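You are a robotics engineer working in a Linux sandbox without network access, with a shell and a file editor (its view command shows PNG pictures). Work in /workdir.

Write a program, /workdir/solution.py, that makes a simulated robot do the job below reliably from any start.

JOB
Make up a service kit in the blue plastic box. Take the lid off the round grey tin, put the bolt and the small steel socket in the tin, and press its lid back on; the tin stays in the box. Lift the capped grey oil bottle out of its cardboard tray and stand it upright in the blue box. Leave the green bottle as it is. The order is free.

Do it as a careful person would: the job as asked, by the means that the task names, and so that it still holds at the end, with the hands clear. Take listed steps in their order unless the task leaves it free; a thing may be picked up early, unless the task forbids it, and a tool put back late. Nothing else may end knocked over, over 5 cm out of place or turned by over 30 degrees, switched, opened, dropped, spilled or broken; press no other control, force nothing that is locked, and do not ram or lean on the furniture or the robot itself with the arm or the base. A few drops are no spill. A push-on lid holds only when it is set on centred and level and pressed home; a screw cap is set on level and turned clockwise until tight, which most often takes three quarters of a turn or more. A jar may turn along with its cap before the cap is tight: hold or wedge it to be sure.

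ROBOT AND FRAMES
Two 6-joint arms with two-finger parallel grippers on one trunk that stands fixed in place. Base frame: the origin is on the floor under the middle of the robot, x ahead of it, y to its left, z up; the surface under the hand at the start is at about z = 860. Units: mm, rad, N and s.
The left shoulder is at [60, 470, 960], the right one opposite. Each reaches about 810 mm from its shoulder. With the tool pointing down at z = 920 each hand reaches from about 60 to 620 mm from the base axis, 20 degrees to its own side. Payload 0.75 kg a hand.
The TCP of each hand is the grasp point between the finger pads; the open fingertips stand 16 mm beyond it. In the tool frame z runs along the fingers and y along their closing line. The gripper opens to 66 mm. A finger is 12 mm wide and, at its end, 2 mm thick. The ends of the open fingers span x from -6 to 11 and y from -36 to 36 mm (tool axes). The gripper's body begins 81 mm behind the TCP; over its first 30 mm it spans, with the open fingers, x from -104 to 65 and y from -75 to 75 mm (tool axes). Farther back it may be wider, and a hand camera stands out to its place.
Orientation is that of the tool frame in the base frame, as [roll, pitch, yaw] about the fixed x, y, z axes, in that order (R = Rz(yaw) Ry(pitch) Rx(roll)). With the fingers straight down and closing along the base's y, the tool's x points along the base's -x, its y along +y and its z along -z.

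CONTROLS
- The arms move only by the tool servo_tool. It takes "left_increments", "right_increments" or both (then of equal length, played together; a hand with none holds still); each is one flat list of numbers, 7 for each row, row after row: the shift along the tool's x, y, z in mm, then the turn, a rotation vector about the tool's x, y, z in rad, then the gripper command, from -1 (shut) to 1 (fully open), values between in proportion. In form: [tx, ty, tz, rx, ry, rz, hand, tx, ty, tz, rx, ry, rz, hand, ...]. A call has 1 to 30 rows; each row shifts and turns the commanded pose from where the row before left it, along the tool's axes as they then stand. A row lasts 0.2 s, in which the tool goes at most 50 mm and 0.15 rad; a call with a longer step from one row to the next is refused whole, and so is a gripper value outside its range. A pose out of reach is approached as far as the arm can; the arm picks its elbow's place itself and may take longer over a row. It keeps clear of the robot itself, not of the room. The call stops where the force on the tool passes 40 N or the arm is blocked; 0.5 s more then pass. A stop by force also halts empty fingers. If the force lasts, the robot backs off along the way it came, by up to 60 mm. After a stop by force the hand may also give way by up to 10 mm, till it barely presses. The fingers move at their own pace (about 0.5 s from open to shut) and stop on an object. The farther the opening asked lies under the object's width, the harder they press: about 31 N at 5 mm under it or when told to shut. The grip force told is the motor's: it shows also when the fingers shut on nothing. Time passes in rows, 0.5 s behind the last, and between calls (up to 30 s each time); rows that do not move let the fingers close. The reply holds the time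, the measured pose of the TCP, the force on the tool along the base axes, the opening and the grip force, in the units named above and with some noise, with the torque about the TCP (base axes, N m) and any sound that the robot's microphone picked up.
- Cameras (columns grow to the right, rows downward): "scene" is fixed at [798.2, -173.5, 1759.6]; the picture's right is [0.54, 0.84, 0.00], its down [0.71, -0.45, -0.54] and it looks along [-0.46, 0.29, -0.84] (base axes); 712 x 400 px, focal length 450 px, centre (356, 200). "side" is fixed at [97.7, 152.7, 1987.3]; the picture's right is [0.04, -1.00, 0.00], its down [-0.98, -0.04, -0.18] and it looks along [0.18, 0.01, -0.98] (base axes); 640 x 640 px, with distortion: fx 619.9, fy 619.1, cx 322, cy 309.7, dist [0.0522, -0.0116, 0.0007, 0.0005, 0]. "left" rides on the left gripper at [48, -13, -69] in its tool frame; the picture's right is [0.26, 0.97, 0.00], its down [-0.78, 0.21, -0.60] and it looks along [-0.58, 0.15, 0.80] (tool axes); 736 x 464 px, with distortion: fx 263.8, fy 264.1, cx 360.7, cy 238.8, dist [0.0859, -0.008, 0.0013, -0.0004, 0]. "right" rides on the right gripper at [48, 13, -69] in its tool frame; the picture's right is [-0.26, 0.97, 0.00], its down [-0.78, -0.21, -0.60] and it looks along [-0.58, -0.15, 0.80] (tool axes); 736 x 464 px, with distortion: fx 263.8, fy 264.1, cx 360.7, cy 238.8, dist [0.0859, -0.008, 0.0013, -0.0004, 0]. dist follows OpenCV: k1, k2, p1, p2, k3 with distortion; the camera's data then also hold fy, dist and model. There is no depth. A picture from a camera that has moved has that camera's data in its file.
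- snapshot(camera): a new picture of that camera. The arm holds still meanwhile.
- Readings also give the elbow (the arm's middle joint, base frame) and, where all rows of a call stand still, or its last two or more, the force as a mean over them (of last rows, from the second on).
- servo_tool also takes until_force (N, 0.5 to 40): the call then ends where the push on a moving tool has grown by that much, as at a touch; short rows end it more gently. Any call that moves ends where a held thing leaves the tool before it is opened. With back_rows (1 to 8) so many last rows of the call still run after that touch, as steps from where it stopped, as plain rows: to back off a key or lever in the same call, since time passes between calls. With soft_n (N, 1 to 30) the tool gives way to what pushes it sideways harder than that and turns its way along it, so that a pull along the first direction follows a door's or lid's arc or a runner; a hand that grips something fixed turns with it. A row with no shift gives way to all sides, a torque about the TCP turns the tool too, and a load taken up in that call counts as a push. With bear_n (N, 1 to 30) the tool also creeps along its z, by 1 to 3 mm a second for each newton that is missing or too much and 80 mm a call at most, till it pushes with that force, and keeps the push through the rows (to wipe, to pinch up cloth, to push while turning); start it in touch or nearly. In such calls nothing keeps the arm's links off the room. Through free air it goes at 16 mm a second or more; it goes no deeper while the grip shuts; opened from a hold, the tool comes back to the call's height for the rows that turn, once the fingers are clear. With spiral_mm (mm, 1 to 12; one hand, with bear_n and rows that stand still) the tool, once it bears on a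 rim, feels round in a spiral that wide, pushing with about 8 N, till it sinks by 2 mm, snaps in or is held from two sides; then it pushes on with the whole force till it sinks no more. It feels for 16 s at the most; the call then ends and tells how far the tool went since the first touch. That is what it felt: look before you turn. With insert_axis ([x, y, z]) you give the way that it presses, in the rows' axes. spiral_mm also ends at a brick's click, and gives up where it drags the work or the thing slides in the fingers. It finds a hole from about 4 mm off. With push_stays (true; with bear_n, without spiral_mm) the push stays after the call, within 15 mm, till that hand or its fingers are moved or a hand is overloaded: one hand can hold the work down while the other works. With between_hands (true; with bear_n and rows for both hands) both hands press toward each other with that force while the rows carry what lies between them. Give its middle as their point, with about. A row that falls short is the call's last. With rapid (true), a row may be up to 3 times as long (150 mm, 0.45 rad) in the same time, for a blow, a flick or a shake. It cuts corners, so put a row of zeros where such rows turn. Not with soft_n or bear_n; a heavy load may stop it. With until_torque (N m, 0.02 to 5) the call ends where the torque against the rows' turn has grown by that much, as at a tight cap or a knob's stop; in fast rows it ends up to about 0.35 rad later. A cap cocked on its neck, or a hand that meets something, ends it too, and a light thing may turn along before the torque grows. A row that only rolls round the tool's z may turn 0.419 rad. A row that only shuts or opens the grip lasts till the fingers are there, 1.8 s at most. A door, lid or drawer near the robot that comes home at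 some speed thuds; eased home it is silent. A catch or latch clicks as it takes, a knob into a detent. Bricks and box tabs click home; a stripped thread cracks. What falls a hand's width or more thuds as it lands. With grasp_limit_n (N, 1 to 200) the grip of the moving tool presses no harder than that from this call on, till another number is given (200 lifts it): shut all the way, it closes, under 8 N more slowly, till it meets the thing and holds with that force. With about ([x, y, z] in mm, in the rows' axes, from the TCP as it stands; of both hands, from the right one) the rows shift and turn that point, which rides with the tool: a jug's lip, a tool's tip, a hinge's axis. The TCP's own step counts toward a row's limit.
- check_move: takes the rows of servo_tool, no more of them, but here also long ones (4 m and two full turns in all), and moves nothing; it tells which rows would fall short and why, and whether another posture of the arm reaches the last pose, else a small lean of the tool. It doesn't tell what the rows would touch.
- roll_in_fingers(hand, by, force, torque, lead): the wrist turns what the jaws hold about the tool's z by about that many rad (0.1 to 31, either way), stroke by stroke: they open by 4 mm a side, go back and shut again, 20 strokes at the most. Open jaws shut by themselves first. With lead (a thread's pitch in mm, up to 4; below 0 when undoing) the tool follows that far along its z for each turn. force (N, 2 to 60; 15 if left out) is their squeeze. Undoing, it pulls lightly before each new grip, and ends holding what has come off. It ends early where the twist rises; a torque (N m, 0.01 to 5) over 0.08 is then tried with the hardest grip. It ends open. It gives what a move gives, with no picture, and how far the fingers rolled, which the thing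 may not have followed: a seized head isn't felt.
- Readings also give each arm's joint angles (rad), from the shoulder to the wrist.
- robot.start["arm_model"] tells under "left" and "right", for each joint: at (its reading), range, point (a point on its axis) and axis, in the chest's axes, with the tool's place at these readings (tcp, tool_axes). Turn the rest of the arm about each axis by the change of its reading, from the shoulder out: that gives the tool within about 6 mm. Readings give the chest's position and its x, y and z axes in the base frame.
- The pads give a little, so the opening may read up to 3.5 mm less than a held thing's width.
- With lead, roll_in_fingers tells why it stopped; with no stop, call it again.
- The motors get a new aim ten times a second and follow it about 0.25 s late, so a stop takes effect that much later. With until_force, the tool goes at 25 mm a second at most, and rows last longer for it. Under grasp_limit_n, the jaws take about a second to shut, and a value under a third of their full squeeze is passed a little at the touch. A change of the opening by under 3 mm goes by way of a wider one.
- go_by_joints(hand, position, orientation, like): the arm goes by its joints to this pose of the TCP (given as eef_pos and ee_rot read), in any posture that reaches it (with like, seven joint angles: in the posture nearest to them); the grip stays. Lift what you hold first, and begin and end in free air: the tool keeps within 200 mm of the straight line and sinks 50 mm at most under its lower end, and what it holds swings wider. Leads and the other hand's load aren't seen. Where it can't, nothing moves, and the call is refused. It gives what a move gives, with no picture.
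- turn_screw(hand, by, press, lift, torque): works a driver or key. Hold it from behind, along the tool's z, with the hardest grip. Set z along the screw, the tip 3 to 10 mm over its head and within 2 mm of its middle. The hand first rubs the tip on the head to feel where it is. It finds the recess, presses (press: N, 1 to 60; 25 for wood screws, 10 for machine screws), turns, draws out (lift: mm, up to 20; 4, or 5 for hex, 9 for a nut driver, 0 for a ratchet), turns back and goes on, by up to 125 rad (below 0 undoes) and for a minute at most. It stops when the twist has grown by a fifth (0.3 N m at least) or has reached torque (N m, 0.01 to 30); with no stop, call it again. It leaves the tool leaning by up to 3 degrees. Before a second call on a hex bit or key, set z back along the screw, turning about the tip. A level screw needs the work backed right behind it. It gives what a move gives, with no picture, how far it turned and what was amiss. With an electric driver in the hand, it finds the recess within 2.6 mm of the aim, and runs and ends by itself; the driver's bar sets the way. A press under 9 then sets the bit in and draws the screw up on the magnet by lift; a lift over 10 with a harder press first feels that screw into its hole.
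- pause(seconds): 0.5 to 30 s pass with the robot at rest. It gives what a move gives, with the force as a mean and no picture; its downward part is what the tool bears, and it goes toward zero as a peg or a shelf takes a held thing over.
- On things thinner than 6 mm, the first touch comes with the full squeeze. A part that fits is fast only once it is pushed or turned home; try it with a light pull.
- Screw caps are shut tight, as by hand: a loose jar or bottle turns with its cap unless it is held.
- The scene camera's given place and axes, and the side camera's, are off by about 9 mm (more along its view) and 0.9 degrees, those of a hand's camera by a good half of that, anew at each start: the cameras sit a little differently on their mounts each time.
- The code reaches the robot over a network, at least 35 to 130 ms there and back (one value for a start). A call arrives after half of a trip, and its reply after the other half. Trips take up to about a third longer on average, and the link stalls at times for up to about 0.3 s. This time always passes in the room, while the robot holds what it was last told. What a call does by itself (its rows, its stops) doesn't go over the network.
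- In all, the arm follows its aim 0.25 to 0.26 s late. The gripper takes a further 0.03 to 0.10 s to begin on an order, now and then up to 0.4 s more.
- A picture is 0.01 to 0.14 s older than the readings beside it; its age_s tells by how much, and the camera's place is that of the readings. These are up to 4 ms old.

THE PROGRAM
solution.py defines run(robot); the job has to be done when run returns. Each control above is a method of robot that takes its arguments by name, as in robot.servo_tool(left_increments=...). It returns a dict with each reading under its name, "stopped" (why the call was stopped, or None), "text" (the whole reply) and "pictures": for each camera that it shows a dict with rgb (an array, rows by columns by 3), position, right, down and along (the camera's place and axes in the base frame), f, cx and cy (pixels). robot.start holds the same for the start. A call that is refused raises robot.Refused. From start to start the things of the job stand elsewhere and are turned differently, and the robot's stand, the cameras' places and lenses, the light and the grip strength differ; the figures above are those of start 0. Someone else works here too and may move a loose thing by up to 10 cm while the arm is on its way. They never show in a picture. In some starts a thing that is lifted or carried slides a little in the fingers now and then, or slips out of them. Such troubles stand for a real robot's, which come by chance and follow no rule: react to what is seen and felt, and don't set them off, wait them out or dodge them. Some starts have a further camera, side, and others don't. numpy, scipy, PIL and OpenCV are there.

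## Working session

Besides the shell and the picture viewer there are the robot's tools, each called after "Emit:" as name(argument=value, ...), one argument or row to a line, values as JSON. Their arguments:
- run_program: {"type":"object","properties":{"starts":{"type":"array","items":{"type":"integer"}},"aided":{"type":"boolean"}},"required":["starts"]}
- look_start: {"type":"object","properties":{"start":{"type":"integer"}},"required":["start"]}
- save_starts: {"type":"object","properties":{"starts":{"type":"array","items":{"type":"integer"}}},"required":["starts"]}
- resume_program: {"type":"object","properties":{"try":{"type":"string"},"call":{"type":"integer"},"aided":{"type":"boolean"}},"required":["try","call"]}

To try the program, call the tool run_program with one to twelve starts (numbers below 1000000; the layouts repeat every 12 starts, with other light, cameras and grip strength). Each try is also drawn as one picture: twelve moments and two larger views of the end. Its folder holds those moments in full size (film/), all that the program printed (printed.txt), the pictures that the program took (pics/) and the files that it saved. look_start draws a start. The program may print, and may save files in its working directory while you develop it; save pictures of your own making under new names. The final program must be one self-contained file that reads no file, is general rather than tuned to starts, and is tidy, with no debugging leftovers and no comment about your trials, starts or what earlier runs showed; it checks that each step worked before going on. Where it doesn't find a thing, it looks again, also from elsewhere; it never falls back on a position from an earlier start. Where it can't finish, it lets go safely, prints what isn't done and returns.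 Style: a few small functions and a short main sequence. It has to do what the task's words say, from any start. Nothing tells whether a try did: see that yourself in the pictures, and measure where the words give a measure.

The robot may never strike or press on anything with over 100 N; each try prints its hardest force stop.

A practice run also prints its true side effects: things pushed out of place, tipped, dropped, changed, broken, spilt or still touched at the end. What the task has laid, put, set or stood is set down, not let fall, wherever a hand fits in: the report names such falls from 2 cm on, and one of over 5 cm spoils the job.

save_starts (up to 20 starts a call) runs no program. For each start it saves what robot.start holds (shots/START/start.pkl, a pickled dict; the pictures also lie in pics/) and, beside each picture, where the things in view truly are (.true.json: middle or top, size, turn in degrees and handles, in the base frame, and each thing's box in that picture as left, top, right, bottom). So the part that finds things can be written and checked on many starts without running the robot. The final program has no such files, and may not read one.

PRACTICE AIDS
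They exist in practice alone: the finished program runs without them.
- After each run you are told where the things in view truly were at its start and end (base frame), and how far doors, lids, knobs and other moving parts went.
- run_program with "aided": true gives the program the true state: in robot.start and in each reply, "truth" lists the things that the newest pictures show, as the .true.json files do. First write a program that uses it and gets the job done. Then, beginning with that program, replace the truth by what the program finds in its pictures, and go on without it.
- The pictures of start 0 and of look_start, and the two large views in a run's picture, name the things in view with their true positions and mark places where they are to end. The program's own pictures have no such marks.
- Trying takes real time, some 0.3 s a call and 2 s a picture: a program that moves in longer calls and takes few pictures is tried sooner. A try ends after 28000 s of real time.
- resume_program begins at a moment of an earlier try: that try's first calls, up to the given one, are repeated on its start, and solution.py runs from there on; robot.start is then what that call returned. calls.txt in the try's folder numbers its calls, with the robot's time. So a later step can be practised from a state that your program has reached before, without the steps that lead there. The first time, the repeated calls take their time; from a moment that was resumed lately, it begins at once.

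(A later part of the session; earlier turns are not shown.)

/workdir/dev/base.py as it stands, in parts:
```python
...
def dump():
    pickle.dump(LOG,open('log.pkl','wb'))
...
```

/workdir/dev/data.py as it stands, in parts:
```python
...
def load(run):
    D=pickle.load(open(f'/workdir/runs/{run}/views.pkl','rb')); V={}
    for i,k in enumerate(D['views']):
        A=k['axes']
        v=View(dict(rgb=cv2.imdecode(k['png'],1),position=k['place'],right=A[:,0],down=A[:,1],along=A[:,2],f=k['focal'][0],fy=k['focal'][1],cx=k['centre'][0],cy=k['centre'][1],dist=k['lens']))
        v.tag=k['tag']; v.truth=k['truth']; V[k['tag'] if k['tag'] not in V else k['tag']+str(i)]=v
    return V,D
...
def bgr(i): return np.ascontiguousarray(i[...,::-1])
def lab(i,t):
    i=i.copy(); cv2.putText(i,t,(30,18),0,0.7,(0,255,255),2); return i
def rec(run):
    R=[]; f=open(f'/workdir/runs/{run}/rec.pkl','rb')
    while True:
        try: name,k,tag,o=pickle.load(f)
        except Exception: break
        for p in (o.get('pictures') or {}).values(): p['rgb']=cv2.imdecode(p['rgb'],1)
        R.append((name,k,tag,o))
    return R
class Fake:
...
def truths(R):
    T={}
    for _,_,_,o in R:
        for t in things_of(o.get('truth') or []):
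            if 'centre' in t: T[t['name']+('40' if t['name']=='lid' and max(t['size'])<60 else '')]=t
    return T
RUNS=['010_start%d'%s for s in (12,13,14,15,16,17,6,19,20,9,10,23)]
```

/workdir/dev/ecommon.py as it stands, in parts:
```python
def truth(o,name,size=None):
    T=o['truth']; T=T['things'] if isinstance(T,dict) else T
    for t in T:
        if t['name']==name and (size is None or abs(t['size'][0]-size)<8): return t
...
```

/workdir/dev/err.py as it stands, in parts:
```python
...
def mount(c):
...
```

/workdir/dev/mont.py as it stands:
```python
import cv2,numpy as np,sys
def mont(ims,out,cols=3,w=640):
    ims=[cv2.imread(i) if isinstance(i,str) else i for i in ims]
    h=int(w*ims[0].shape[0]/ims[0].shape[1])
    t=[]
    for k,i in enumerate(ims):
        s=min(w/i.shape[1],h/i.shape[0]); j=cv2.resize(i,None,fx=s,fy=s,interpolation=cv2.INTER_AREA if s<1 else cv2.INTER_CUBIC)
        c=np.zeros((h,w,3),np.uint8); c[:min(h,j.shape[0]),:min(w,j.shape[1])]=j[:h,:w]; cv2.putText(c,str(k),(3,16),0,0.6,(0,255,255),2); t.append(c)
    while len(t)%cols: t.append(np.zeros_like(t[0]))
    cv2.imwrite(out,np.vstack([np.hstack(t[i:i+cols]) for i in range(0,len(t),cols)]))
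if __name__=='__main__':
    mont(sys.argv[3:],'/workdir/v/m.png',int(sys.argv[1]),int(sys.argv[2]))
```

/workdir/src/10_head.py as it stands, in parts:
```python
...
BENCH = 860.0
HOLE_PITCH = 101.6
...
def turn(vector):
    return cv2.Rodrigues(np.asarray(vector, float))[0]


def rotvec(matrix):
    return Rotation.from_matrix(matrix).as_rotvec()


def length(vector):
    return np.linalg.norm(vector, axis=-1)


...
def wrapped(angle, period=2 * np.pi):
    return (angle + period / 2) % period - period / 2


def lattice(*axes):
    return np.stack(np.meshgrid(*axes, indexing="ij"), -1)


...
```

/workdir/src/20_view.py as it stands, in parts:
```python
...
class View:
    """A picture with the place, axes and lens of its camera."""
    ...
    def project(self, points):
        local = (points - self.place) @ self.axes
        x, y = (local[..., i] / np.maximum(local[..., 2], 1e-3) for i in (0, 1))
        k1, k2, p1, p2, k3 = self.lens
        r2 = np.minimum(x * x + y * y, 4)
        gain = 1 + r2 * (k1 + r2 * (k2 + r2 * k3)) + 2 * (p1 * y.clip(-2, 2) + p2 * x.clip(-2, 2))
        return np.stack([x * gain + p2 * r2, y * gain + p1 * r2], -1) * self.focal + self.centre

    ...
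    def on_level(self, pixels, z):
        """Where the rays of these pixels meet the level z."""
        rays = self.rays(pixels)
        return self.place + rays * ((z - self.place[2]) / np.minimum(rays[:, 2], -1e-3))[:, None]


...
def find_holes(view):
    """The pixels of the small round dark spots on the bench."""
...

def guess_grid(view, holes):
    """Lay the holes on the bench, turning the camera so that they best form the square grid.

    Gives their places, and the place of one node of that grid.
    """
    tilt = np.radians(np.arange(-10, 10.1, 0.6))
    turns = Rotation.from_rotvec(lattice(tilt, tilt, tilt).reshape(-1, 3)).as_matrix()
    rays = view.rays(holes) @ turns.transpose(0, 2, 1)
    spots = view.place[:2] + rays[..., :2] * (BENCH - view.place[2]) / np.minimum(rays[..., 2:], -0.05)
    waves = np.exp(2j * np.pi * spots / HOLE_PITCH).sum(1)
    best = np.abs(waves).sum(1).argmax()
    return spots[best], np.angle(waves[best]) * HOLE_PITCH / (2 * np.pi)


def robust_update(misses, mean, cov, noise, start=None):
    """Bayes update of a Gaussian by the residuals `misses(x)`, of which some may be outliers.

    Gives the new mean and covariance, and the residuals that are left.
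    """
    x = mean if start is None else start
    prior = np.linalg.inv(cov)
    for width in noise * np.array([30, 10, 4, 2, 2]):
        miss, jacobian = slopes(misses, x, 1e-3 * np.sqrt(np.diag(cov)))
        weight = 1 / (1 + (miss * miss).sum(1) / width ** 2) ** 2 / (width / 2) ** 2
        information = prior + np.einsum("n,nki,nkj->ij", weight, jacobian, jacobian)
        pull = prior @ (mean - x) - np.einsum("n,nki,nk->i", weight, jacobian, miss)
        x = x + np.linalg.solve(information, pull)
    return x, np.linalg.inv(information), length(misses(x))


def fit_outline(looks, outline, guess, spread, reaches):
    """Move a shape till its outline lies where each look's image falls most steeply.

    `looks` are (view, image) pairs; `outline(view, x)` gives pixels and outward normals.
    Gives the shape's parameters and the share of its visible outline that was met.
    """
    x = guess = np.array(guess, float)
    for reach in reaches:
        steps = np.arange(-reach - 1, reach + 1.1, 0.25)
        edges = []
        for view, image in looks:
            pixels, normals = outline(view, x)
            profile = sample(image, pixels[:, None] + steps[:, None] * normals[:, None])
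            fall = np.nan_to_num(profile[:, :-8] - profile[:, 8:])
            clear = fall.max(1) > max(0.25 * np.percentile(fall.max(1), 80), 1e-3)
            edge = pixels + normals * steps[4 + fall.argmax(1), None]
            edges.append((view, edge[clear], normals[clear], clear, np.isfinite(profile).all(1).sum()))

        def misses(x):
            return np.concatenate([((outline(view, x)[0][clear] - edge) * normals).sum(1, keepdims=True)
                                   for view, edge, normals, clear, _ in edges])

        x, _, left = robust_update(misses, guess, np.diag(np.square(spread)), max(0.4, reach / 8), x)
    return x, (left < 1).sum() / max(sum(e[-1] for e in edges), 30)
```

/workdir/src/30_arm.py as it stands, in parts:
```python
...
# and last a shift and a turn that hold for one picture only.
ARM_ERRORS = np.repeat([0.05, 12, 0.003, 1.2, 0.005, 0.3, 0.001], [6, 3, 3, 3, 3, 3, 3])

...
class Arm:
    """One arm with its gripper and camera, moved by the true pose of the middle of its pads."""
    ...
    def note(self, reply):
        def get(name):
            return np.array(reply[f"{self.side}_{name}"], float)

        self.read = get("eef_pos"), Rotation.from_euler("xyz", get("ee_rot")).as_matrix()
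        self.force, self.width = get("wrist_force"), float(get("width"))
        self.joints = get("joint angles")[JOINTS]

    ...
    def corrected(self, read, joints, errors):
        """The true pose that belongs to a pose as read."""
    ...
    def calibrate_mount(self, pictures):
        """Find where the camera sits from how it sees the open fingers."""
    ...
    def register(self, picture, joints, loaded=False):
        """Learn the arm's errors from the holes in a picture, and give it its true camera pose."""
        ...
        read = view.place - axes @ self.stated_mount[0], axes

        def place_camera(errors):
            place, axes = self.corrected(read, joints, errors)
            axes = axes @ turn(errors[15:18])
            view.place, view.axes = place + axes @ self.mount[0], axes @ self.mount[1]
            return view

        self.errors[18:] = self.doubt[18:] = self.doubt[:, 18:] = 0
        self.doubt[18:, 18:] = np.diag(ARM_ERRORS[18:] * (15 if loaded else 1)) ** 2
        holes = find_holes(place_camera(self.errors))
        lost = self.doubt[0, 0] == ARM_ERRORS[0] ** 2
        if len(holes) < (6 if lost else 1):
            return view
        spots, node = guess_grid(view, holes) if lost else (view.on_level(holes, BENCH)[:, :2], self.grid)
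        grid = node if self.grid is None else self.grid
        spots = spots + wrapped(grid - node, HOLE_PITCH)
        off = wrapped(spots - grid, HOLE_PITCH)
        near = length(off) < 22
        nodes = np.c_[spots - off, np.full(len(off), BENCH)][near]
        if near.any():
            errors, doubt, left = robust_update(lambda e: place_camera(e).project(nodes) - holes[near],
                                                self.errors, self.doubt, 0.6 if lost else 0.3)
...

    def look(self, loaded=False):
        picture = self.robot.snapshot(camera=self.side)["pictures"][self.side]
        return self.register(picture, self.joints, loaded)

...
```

```bash
cd /workdir; cat > dev/c3.py <<'E'
from data import *
for run in ('010_start6','010_start10','010_start9','010_start12'):
    R=rec(run); S=R[0][3]; arms={s:Arm(Fake(S),s) for s in ('right','left')}; out=[]
    for n,k,tag,o in R[1:]:
        if n=='servo_tool':
            for a in arms.values(): a.note(o)
        elif k['camera'] in arms:
            a=arms[k['camera']]; v=View(o['pictures'][a.side]); axes=v.axes@a.stated_mount[1].T
            out.append(f"{tag} {length(v.place-axes@a.stated_mount[0]-a.read[0]):.1f}/{1000*length(rotvec(axes@a.read[1].T)):.0f}")
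    print(run,*out)
E
cd dev; python3 c3.py
```

```text
010_start6 ls1 0.8/4 ls2 0.5/2 ls3 0.6/2 lpark 0.8/2 rs1 0.5/2 rs2 0.5/0 rs3 0.3/3 rpark 0.4/2 rtin0 0.4/1 rtin1 0.6/2 rbolt0 0.6/3 rbolt1 0.5/2 lsocket0 0.4/2 lsocket1 0.8/2 lcap0 0.5/2 lcap1 1.2/1
010_start10 ls1 0.6/4 ls2 0.2/2 ls3 0.5/1 lpark 0.4/3 rs1 1.6/1 rs2 1.0/1 rs3 0.4/2 rpark 1.2/0 rtin0 0.7/1 rtin1 1.7/5 rbolt0 1.1/2 rsocket0 1.1/1 lcap0 0.5/3 lcap1 1.9/2
010_start9 ls1 0.4/2 ls2 0.1/5 ls3 0.4/2 lpark 0.2/1 rs1 1.0/2 rs2 0.7/2 rs3 0.5/1 rpark 0.7/1 rtin0 0.6/2 rtin1 0.4/1 rbolt0 1.1/1 rbolt1 0.7/1 rsocket0 1.3/2 rsocket1 1.0/2 lcap0 0.6/2 lcap1 1.1/2
010_start12 ls1 0.6/2 ls2 0.7/1 ls3 0.1/1 lpark 0.6/2 rs1 1.1/1 rs2 0.8/2 rs3 0.4/1 rpark 1.1/2 rtin0 0.9/1 rtin1 0.9/1 rbolt0 1.1/1 rbolt1 1.2/2 lsocket0 0.7/1 lsocket1 0.9/1 lcap0 0.8/2 lcap1 1.3/5
```

```bash
cd /workdir; cat > dev/c4.py <<'E'
from data import *
import data
RS=[rec(r) for r in RUNS]
M={}
def trial(q,nuis,noise):
    tot=np.zeros(3); pre=[]; bad=[]
    data.ARM_ERRORS[18:21]=nuis[0]; data.ARM_ERRORS[21:]=nuis[1]
    for run,R in zip(RUNS,RS):
        S=R[0][3]; arms={s:Arm(Fake(S),s) for s in ('right','left')}
        for s,a in arms.items():
            a.grid=arms['right'].grid
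            if (run,s) not in M: a.calibrate_mount([S['pictures'][s]]); M[run,s]=a.mount
            a.mount=M[run,s]; a.register(S['pictures'][s],a.joints)
        cnt={'left':0,'right':0}
        for n,k,tag,o in R[1:]:
            if n=='servo_tool':
                for a in arms.values(): a.note(o)
            elif k['camera'] in arms:
                a=arms[k['camera']]; cnt[a.side]+=1
                a.doubt=a.doubt+np.diag((q*ARM_ERRORS)**2*(np.arange(24)<12))
                a.errors[18:]=0; p0=a.pose
                v=a.register(o['pictures'][a.side],a.joints); h=getattr(v,'holes',(0,0)); tot+=[h[0],h[1],h[1]>1 and h[0]<h[1]/2]
                if h[1]>1 and h[0]<h[1]/2: bad.append(run[9:]+tag)
                if cnt[a.side]>4 and h[0]>=3: p1=a.pose; pre.append([*(p1[0]-p0[0]),1000*length(rotvec(p1[1]@p0[1].T))])
    pre=np.array(pre); print(q,nuis,tot,np.sqrt((pre**2).mean(0)).round(2).tolist(),np.abs(pre).max(0),bad)
for q,nu in ((0,(0.3,0.001)),(0,(0.7,0.002)),(0.02,(0.5,0.0015)),(0.05,(0.5,0.0015)),(0,(1.2,0.004))): trial(q,nu,0.3)
E
cd dev; time python3 c4.py
```

```text
0 (0.3, 0.001) [1137. 1216.    8.] [0.24, 0.34, 0.21, 0.95] [0.6 1.7 0.6 2.3] ['12rbolt1', '6ls3', '6lpark', '6lsocket1', '6lcap0', '6lcap1', '9lcap1', '10rtin1']
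0 (0.7, 0.002) [1162. 1216.    1.] [0.34, 0.59, 0.35, 1.27] [0.8 2.9 1.  2.7] ['6lpark']
0.02 (0.5, 0.0015) [1166. 1216.    1.] [0.37, 0.6, 0.45, 1.65] [1.  2.8 1.4 4.8] ['6lpark']
0.05 (0.5, 0.0015) [1171. 1217.    0.] [0.55, 0.72, 0.65, 2.57] [1.5 3.3 2.4 8.1] []
0 (1.2, 0.004) [1167. 1216.    1.] [0.49, 0.7, 0.54, 2.09] [1.4 2.8 2.3 5.1] ['6lpark']
real	1m40.008s
user	1m38.314s
sys	0m2.253s
```

```bash
cd /workdir; python3 - <<'E'
import re
s=open('src/30_arm.py').read()
s=s.replace("ARM_ERRORS = np.repeat([0.05, 12, 0.003, 1.2, 0.005, 0.3, 0.001], [6, 3, 3, 3, 3, 3, 3])","ARM_ERRORS = np.repeat([0.05, 12, 0.003, 1.2, 0.005, 0.6, 0.002], [6, 3, 3, 3, 3, 3, 3])\nARM_DRIFT = np.r_[0.025 * ARM_ERRORS[:12], np.zeros(6), ARM_ERRORS[18:]]")
s=s.replace("""        self.errors[18:] = self.doubt[18:] = self.doubt[:, 18:] = 0
        self.doubt[18:, 18:] = np.diag(ARM_ERRORS[18:] * (15 if loaded else 1)) ** 2
        holes = find_holes(place_camera(self.errors))
        lost = self.doubt[0, 0] == ARM_ERRORS[0] ** 2
""","""        self.errors[18:] = self.doubt[18:] = self.doubt[:, 18:] = 0
        self.doubt += np.diag(ARM_DRIFT * np.repeat([1, 8 if loaded else 1], [18, 6])) ** 2
        holes = find_holes(place_camera(self.errors))
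        lost = not self.errors.any()
""")
open('src/30_arm.py','w').write(s)
s=open('src/20_view.py').read()
s=s.replace('''def guess_grid(view, holes):
    """Lay the holes on the bench, turning the camera so that they best form the square grid.

    Gives their places, and the place of one node of that grid.
    """
    tilt = np.radians(np.arange(-10, 10.1, 0.6))
''','''def guess_grid(view, holes, doubt):
    """Lay the holes on the bench, turning the camera by up to `doubt` so that they form the grid.

    Gives their places, and the place of one node of that grid.
    """
    tilt = np.linspace(-doubt, doubt, 35)
''')
s=s.replace('''def fit_outline(''','''def register_fixed(view, grid):
    """Correct the pose of a fixed camera by the holes that it shows."""
    holes, place, axes = find_holes(view), view.place, view.axes

    def place_camera(errors):
        view.place, view.axes = place + errors[:3], turn(errors[3:]) @ axes
        return view

    if len(holes) >= 8:
        spots, node = guess_grid(view, holes, 0.04)
        spots += wrapped(np.median(view.on_level(holes, BENCH)[:, :2] - spots, 0) + node - grid, HOLE_PITCH) * 0
    return view


def fit_outline(''') if 0 else s
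open('src/20_view.py','w').write(s)
s=open('src/30_arm.py').read()
s=s.replace("guess_grid(view, holes)","guess_grid(view, holes, 0.175)")
open('src/30_arm.py','w').write(s)
E
cat > dev/c5.py <<'E'
from data import *
out={}
for run in RUNS:
    R=rec(run); S=R[0][3]; arms={s:Arm(Fake(S),s) for s in ('right','left')}; V={}
    for s,a in arms.items():
        a.grid=arms['right'].grid; a.calibrate_mount([S['pictures'][s]]); V[s[0]+'start']=a.register(S['pictures'][s],a.joints)
    for n,k,tag,o in R[1:]:
        if n=='servo_tool':
            for a in arms.values(): a.note(o)
        else:
            if k['camera'] in arms: a=arms[k['camera']]; V[tag]=a.register(o['pictures'][a.side],a.joints)
            else: V[tag]=View(o['pictures'][k['camera']])
            V[tag].truth=truths([(0,0,0,o)])
    T=truths(R[:18]); g=arms['right'].grid; sh=np.array(T['spare cardboard tray']['centre'][:2])-[430,340]
    print(run,wrapped(g-sh-[36,-4],HOLE_PITCH)+[36,-4],[(c,len(find_holes(V[c]))) for c in ('scene','side') if c in V])
    out[run]=({k:v.__dict__ for k,v in V.items()},T,g,sh)
pickle.dump(out,open('set.pkl','wb'))
E
cd dev; python3 c5.py; ls -la set.pkl
```

```text
010_start12 [ 37.2 -13.2] [('scene', 19), ('side', 42)]
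010_start13 [46.  -8.7] [('scene', 11), ('side', 44)]
010_start14 [41.2 -4.7] [('scene', 18), ('side', 42)]
010_start15 [41.3 -7.5] [('scene', 12), ('side', 50)]
010_start16 [ 46.9 -15.7] [('scene', 16), ('side', 25)]
010_start17 [ 40.9 -11.6] [('scene', 10), ('side', 34)]
010_start6 [ 37.6 -15.2] [('scene', 26), ('side', 42)]
010_start19 [ 44.8 -10.3] [('scene', 18), ('side', 25)]
010_start20 [44.9 -9.4] [('scene', 18), ('side', 47)]
010_start9 [32.4 -9.1] [('scene', 12), ('side', 30)]
010_start10 [42.  -5.6] [('scene', 12), ('side', 33)]
010_start23 [ 42.  -12.4] [('scene', 25), ('side', 38)]
-rw-r--r-- 1 agent agent 563230075 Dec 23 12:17 set.pkl
```

```bash
cd /workdir; python3 - <<'E'
s=open('src/20_view.py').read()
a=s.index('def guess_grid'); b=s.index('def robust_update')
s=s[:a]+'''def guess_grid(view, holes, swing):
    """Lay the holes on the bench, turning the camera by up to `swing` so that they form a grid.

    Gives their places, and the place of one node of that grid.
    """
    tilt = np.arange(-swing, swing + 1e-3, 0.0105)
    turns = Rotation.from_rotvec(lattice(tilt, tilt, tilt).reshape(-1, 3)).as_matrix()
    rays = view.rays(holes) @ turns.transpose(0, 2, 1)
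    spots = view.place[:2] + rays[..., :2] * (BENCH - view.place[2]) / np.minimum(rays[..., 2:], -0.05)
    waves = np.exp(2j * np.pi * spots / HOLE_PITCH).sum(1)
    best = np.abs(waves).sum(1).argmax()
    return spots[best], np.angle(waves[best]) * HOLE_PITCH / (2 * np.pi)


'''+s[b:]
s=s.replace('''def fit_outline(''','''def align(posed, errors, doubt, grid, swing=0.0):
    """Learn a camera's errors from the bench's holes in its picture, `posed(errors)`.

    Gives the errors, their covariance and a node of the grid; all as before if the holes do not fit.
    """
    view, lost = posed(errors), not errors.any()
    holes, needed = find_holes(view), 6 if lost else 1
    if len(holes) < needed:
        return errors, doubt, grid
    spots, node = guess_grid(view, holes, swing) if lost else (view.on_level(holes, BENCH)[:, :2], grid)
    off = wrapped(spots - node, HOLE_PITCH)
    anchor = node if grid is None else grid
    near = length(off) < 22
    nodes = np.c_[spots - off + wrapped(anchor - node, HOLE_PITCH), np.full(len(off), BENCH)][near]
    if near.any():
        better, surer, left = robust_update(lambda e: posed(e).project(nodes) - holes[near],
                                            errors, doubt, 0.6 if lost else 0.3)
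        view.holes = (left < 1).sum(), len(holes)  # DEV
        if (left < 1).sum() >= max(needed, len(left) / 2):
            return better, surer, anchor
    return errors, doubt, grid


def fixed_view(picture, grid):
    """The view of a fixed camera, with its pose corrected."""
    view = View(picture)
    place, axes = view.place, view.axes

    def posed(errors):
        view.place, view.axes = place + errors[:3], turn(errors[3:]) @ axes
        return view

    return posed(align(posed, np.zeros(6), np.diag(np.repeat([10, 0.015], 3) ** 2), grid)[0])


def fit_outline(''')
open('src/20_view.py','w').write(s)
s=open('src/30_arm.py').read()
a=s.index('        def place_camera(errors):'); b=s.index('    def look(')
s=s[:a]+'''        def posed(errors):
            place, axes = self.corrected(read, joints, errors)
            axes = axes @ turn(errors[15:18])
            view.place, view.axes = place + axes @ self.mount[0], axes @ self.mount[1]
            return view

        self.errors[18:] = self.doubt[18:] = self.doubt[:, 18:] = 0
        self.doubt += np.diag(ARM_DRIFT * np.repeat([1, 8 if loaded else 1], [18, 6])) ** 2
        self.errors, self.doubt, self.grid = align(posed, self.errors, self.doubt, self.grid, 0.175)
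        return posed(self.errors)

'''+s[b:]
open('src/30_arm.py','w').write(s)
E
cat > dev/c5.py <<'E'
from data import *
out={}
for run in RUNS:
    R=rec(run); S=R[0][3]; arms={s:Arm(Fake(S),s) for s in ('right','left')}; V={}
    for s,a in arms.items():
        a.grid=arms['right'].grid; a.calibrate_mount([S['pictures'][s]]); V[s[0]+'start']=a.register(S['pictures'][s],a.joints)
    g=arms['right'].grid; info=[]
    for n,k,tag,o in R[1:]:
        if n=='servo_tool':
            for a in arms.values(): a.note(o)
        else:
            if k['camera'] in arms: a=arms[k['camera']]; V[tag]=a.register(o['pictures'][a.side],a.joints)
            else:
                V[tag]=v=fixed_view(o['pictures'][k['camera']],g); u=View(o['pictures'][k['camera']]); p=np.array([[400,50,860.]])
                info+=[tag,'%d/%d'%getattr(v,'holes',(0,0)),(u.on_level(v.project(p),860)-p)[0,:2]]
            V[tag].truth=truths([(0,0,0,o)])
    T=truths(R[:18]); sh=np.array(T['spare cardboard tray']['centre'][:2])-[430,340]
    off=wrapped(g-sh-[41.2,-10.2],HOLE_PITCH)
    print(run,*info)
    for v in V.values(): del v.grey; v.place=v.place-[*off,0]; v.rgb=cv2.imencode('.png',v.rgb)[1]
    out[run]=({k:v.__dict__ for k,v in V.items()},T,g-off)
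pickle.dump(out,open('set.pkl','wb'))
E
cat >> dev/data.py <<'E'
def dataset(runs=None):
    for run,(V,T,g) in pickle.load(open('/workdir/dev/set.pkl','rb')).items():
        if runs and run[9:] not in runs: continue
        W={}
        for k,d in V.items():
            A=d['axes']; v=View(dict(rgb=cv2.imdecode(d['rgb'],1),position=d['place'],right=A[:,0],down=A[:,1],along=A[:,2],f=d['focal'][0],fy=d['focal'][1],cx=d['centre'][0],cy=d['centre'][1],dist=d['lens']))
            v.truth=d.get('truth',T); v.tag=k; W[k]=v
        yield run[9:],W,T,g
def ortho(v,z,x0,x1,y0,y1,res=1.0):
    uv=v.project(lattice(np.arange(x1,x0,-res),np.arange(y1,y0,-res),[z])[:,:,0]).astype(np.float32)
    return cv2.remap(v.rgb,uv[...,0],uv[...,1],cv2.INTER_LINEAR)
E
cd dev; python3 c5.py
cat > s2.py <<'E'
from data import *
for run,V,T,g in dataset([sys.argv[1]]):
    mont([lab(bgr(ortho(v,866,170,620,-330,420,1.2)),k) for k,v in V.items()][:12],'/workdir/v/m.png',3,625)
E
python3 s2.py 17
```

```text
010_start12 scene 18/19 [ 3.7 21. ] side 35/42 [10.3 -3. ]
010_start13 scene 11/11 [ 2.5 -0. ] side 40/44 [-4.2 -5.2]
010_start14 scene 17/18 [-12.5  -4.6] side 39/42 [ -4.5 -16.7]
010_start15 scene 12/12 [11.9 -1.8] side 44/50 [ 5.5 11.3]
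010_start16 scene 13/16 [ -0.1 -10.6] side 22/25 [-6.1 -0.8]
010_start17 scene 10/10 [10.7  5.1] side 30/34 [10.1 -7.3]
010_start6 scene 25/26 [-11.    6.2] side 37/42 [9.4 3.4]
010_start19 scene 18/18 [ 1.7 18.3] side 23/25 [-1.6  2.9]
010_start20 scene 18/18 [ 9.6 10. ] side 39/47 [ 5.8 -8.7]
010_start9 scene 12/12 [-0.4 11. ] side 25/30 [20.4 -4.8]
010_start10 scene 9/12 [ 24.7 -25.6] side 27/33 [ 3.6 -4.6]
010_start23 scene 22/25 [-13.8  -0.6] side 36/38 [13.2 -3. ]
```

View /workdir/v/m.png

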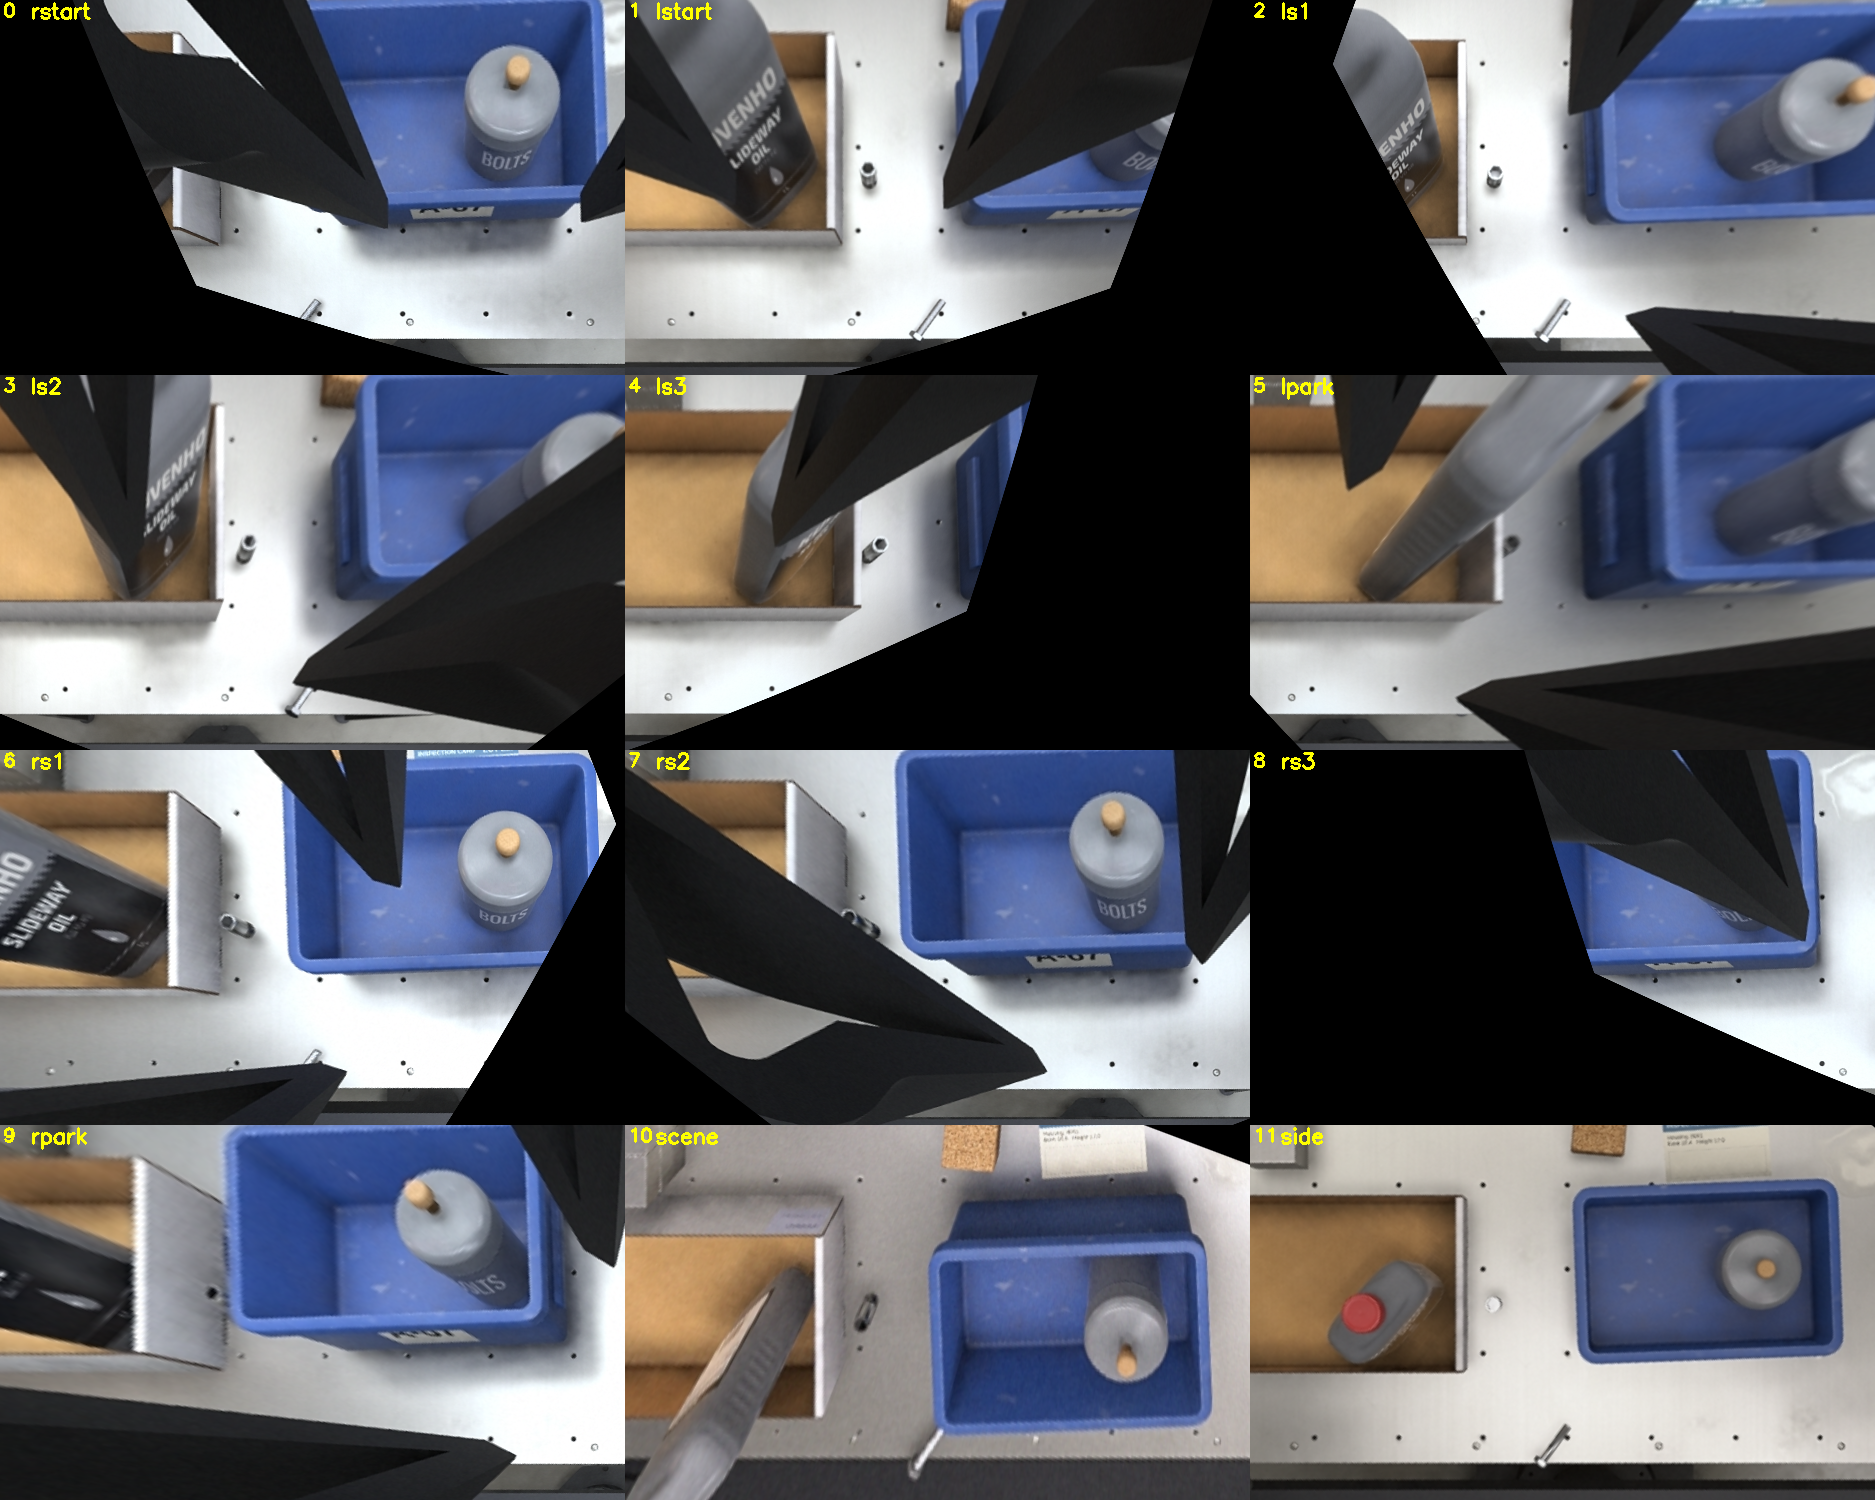

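```bash
cd /workdir/dev; cat > s3.py <<'E'
from data import *
ims=[]
for run,V,T,g in dataset():
    for n,z in (('bolt',867),('socket',874)):
        for j in '01':
            v=V.get('l'+n+j) or V.get('r'+n+j)
            if v is None: ims.append(np.zeros((200,200,3),np.uint8)); continue
            t=v.truth.get(n,T[n]); x,y,_=t['centre']; im=bgr(ortho(v,z,x-45,x+45,y-45,y+45,0.45)); cv2.drawMarker(im,(100,100),(0,0,255),0,8); ims.append(im)
mont(ims,'/workdir/v/m.png',8,200)
E
python3 s3.py
```

```text
(no output)
```

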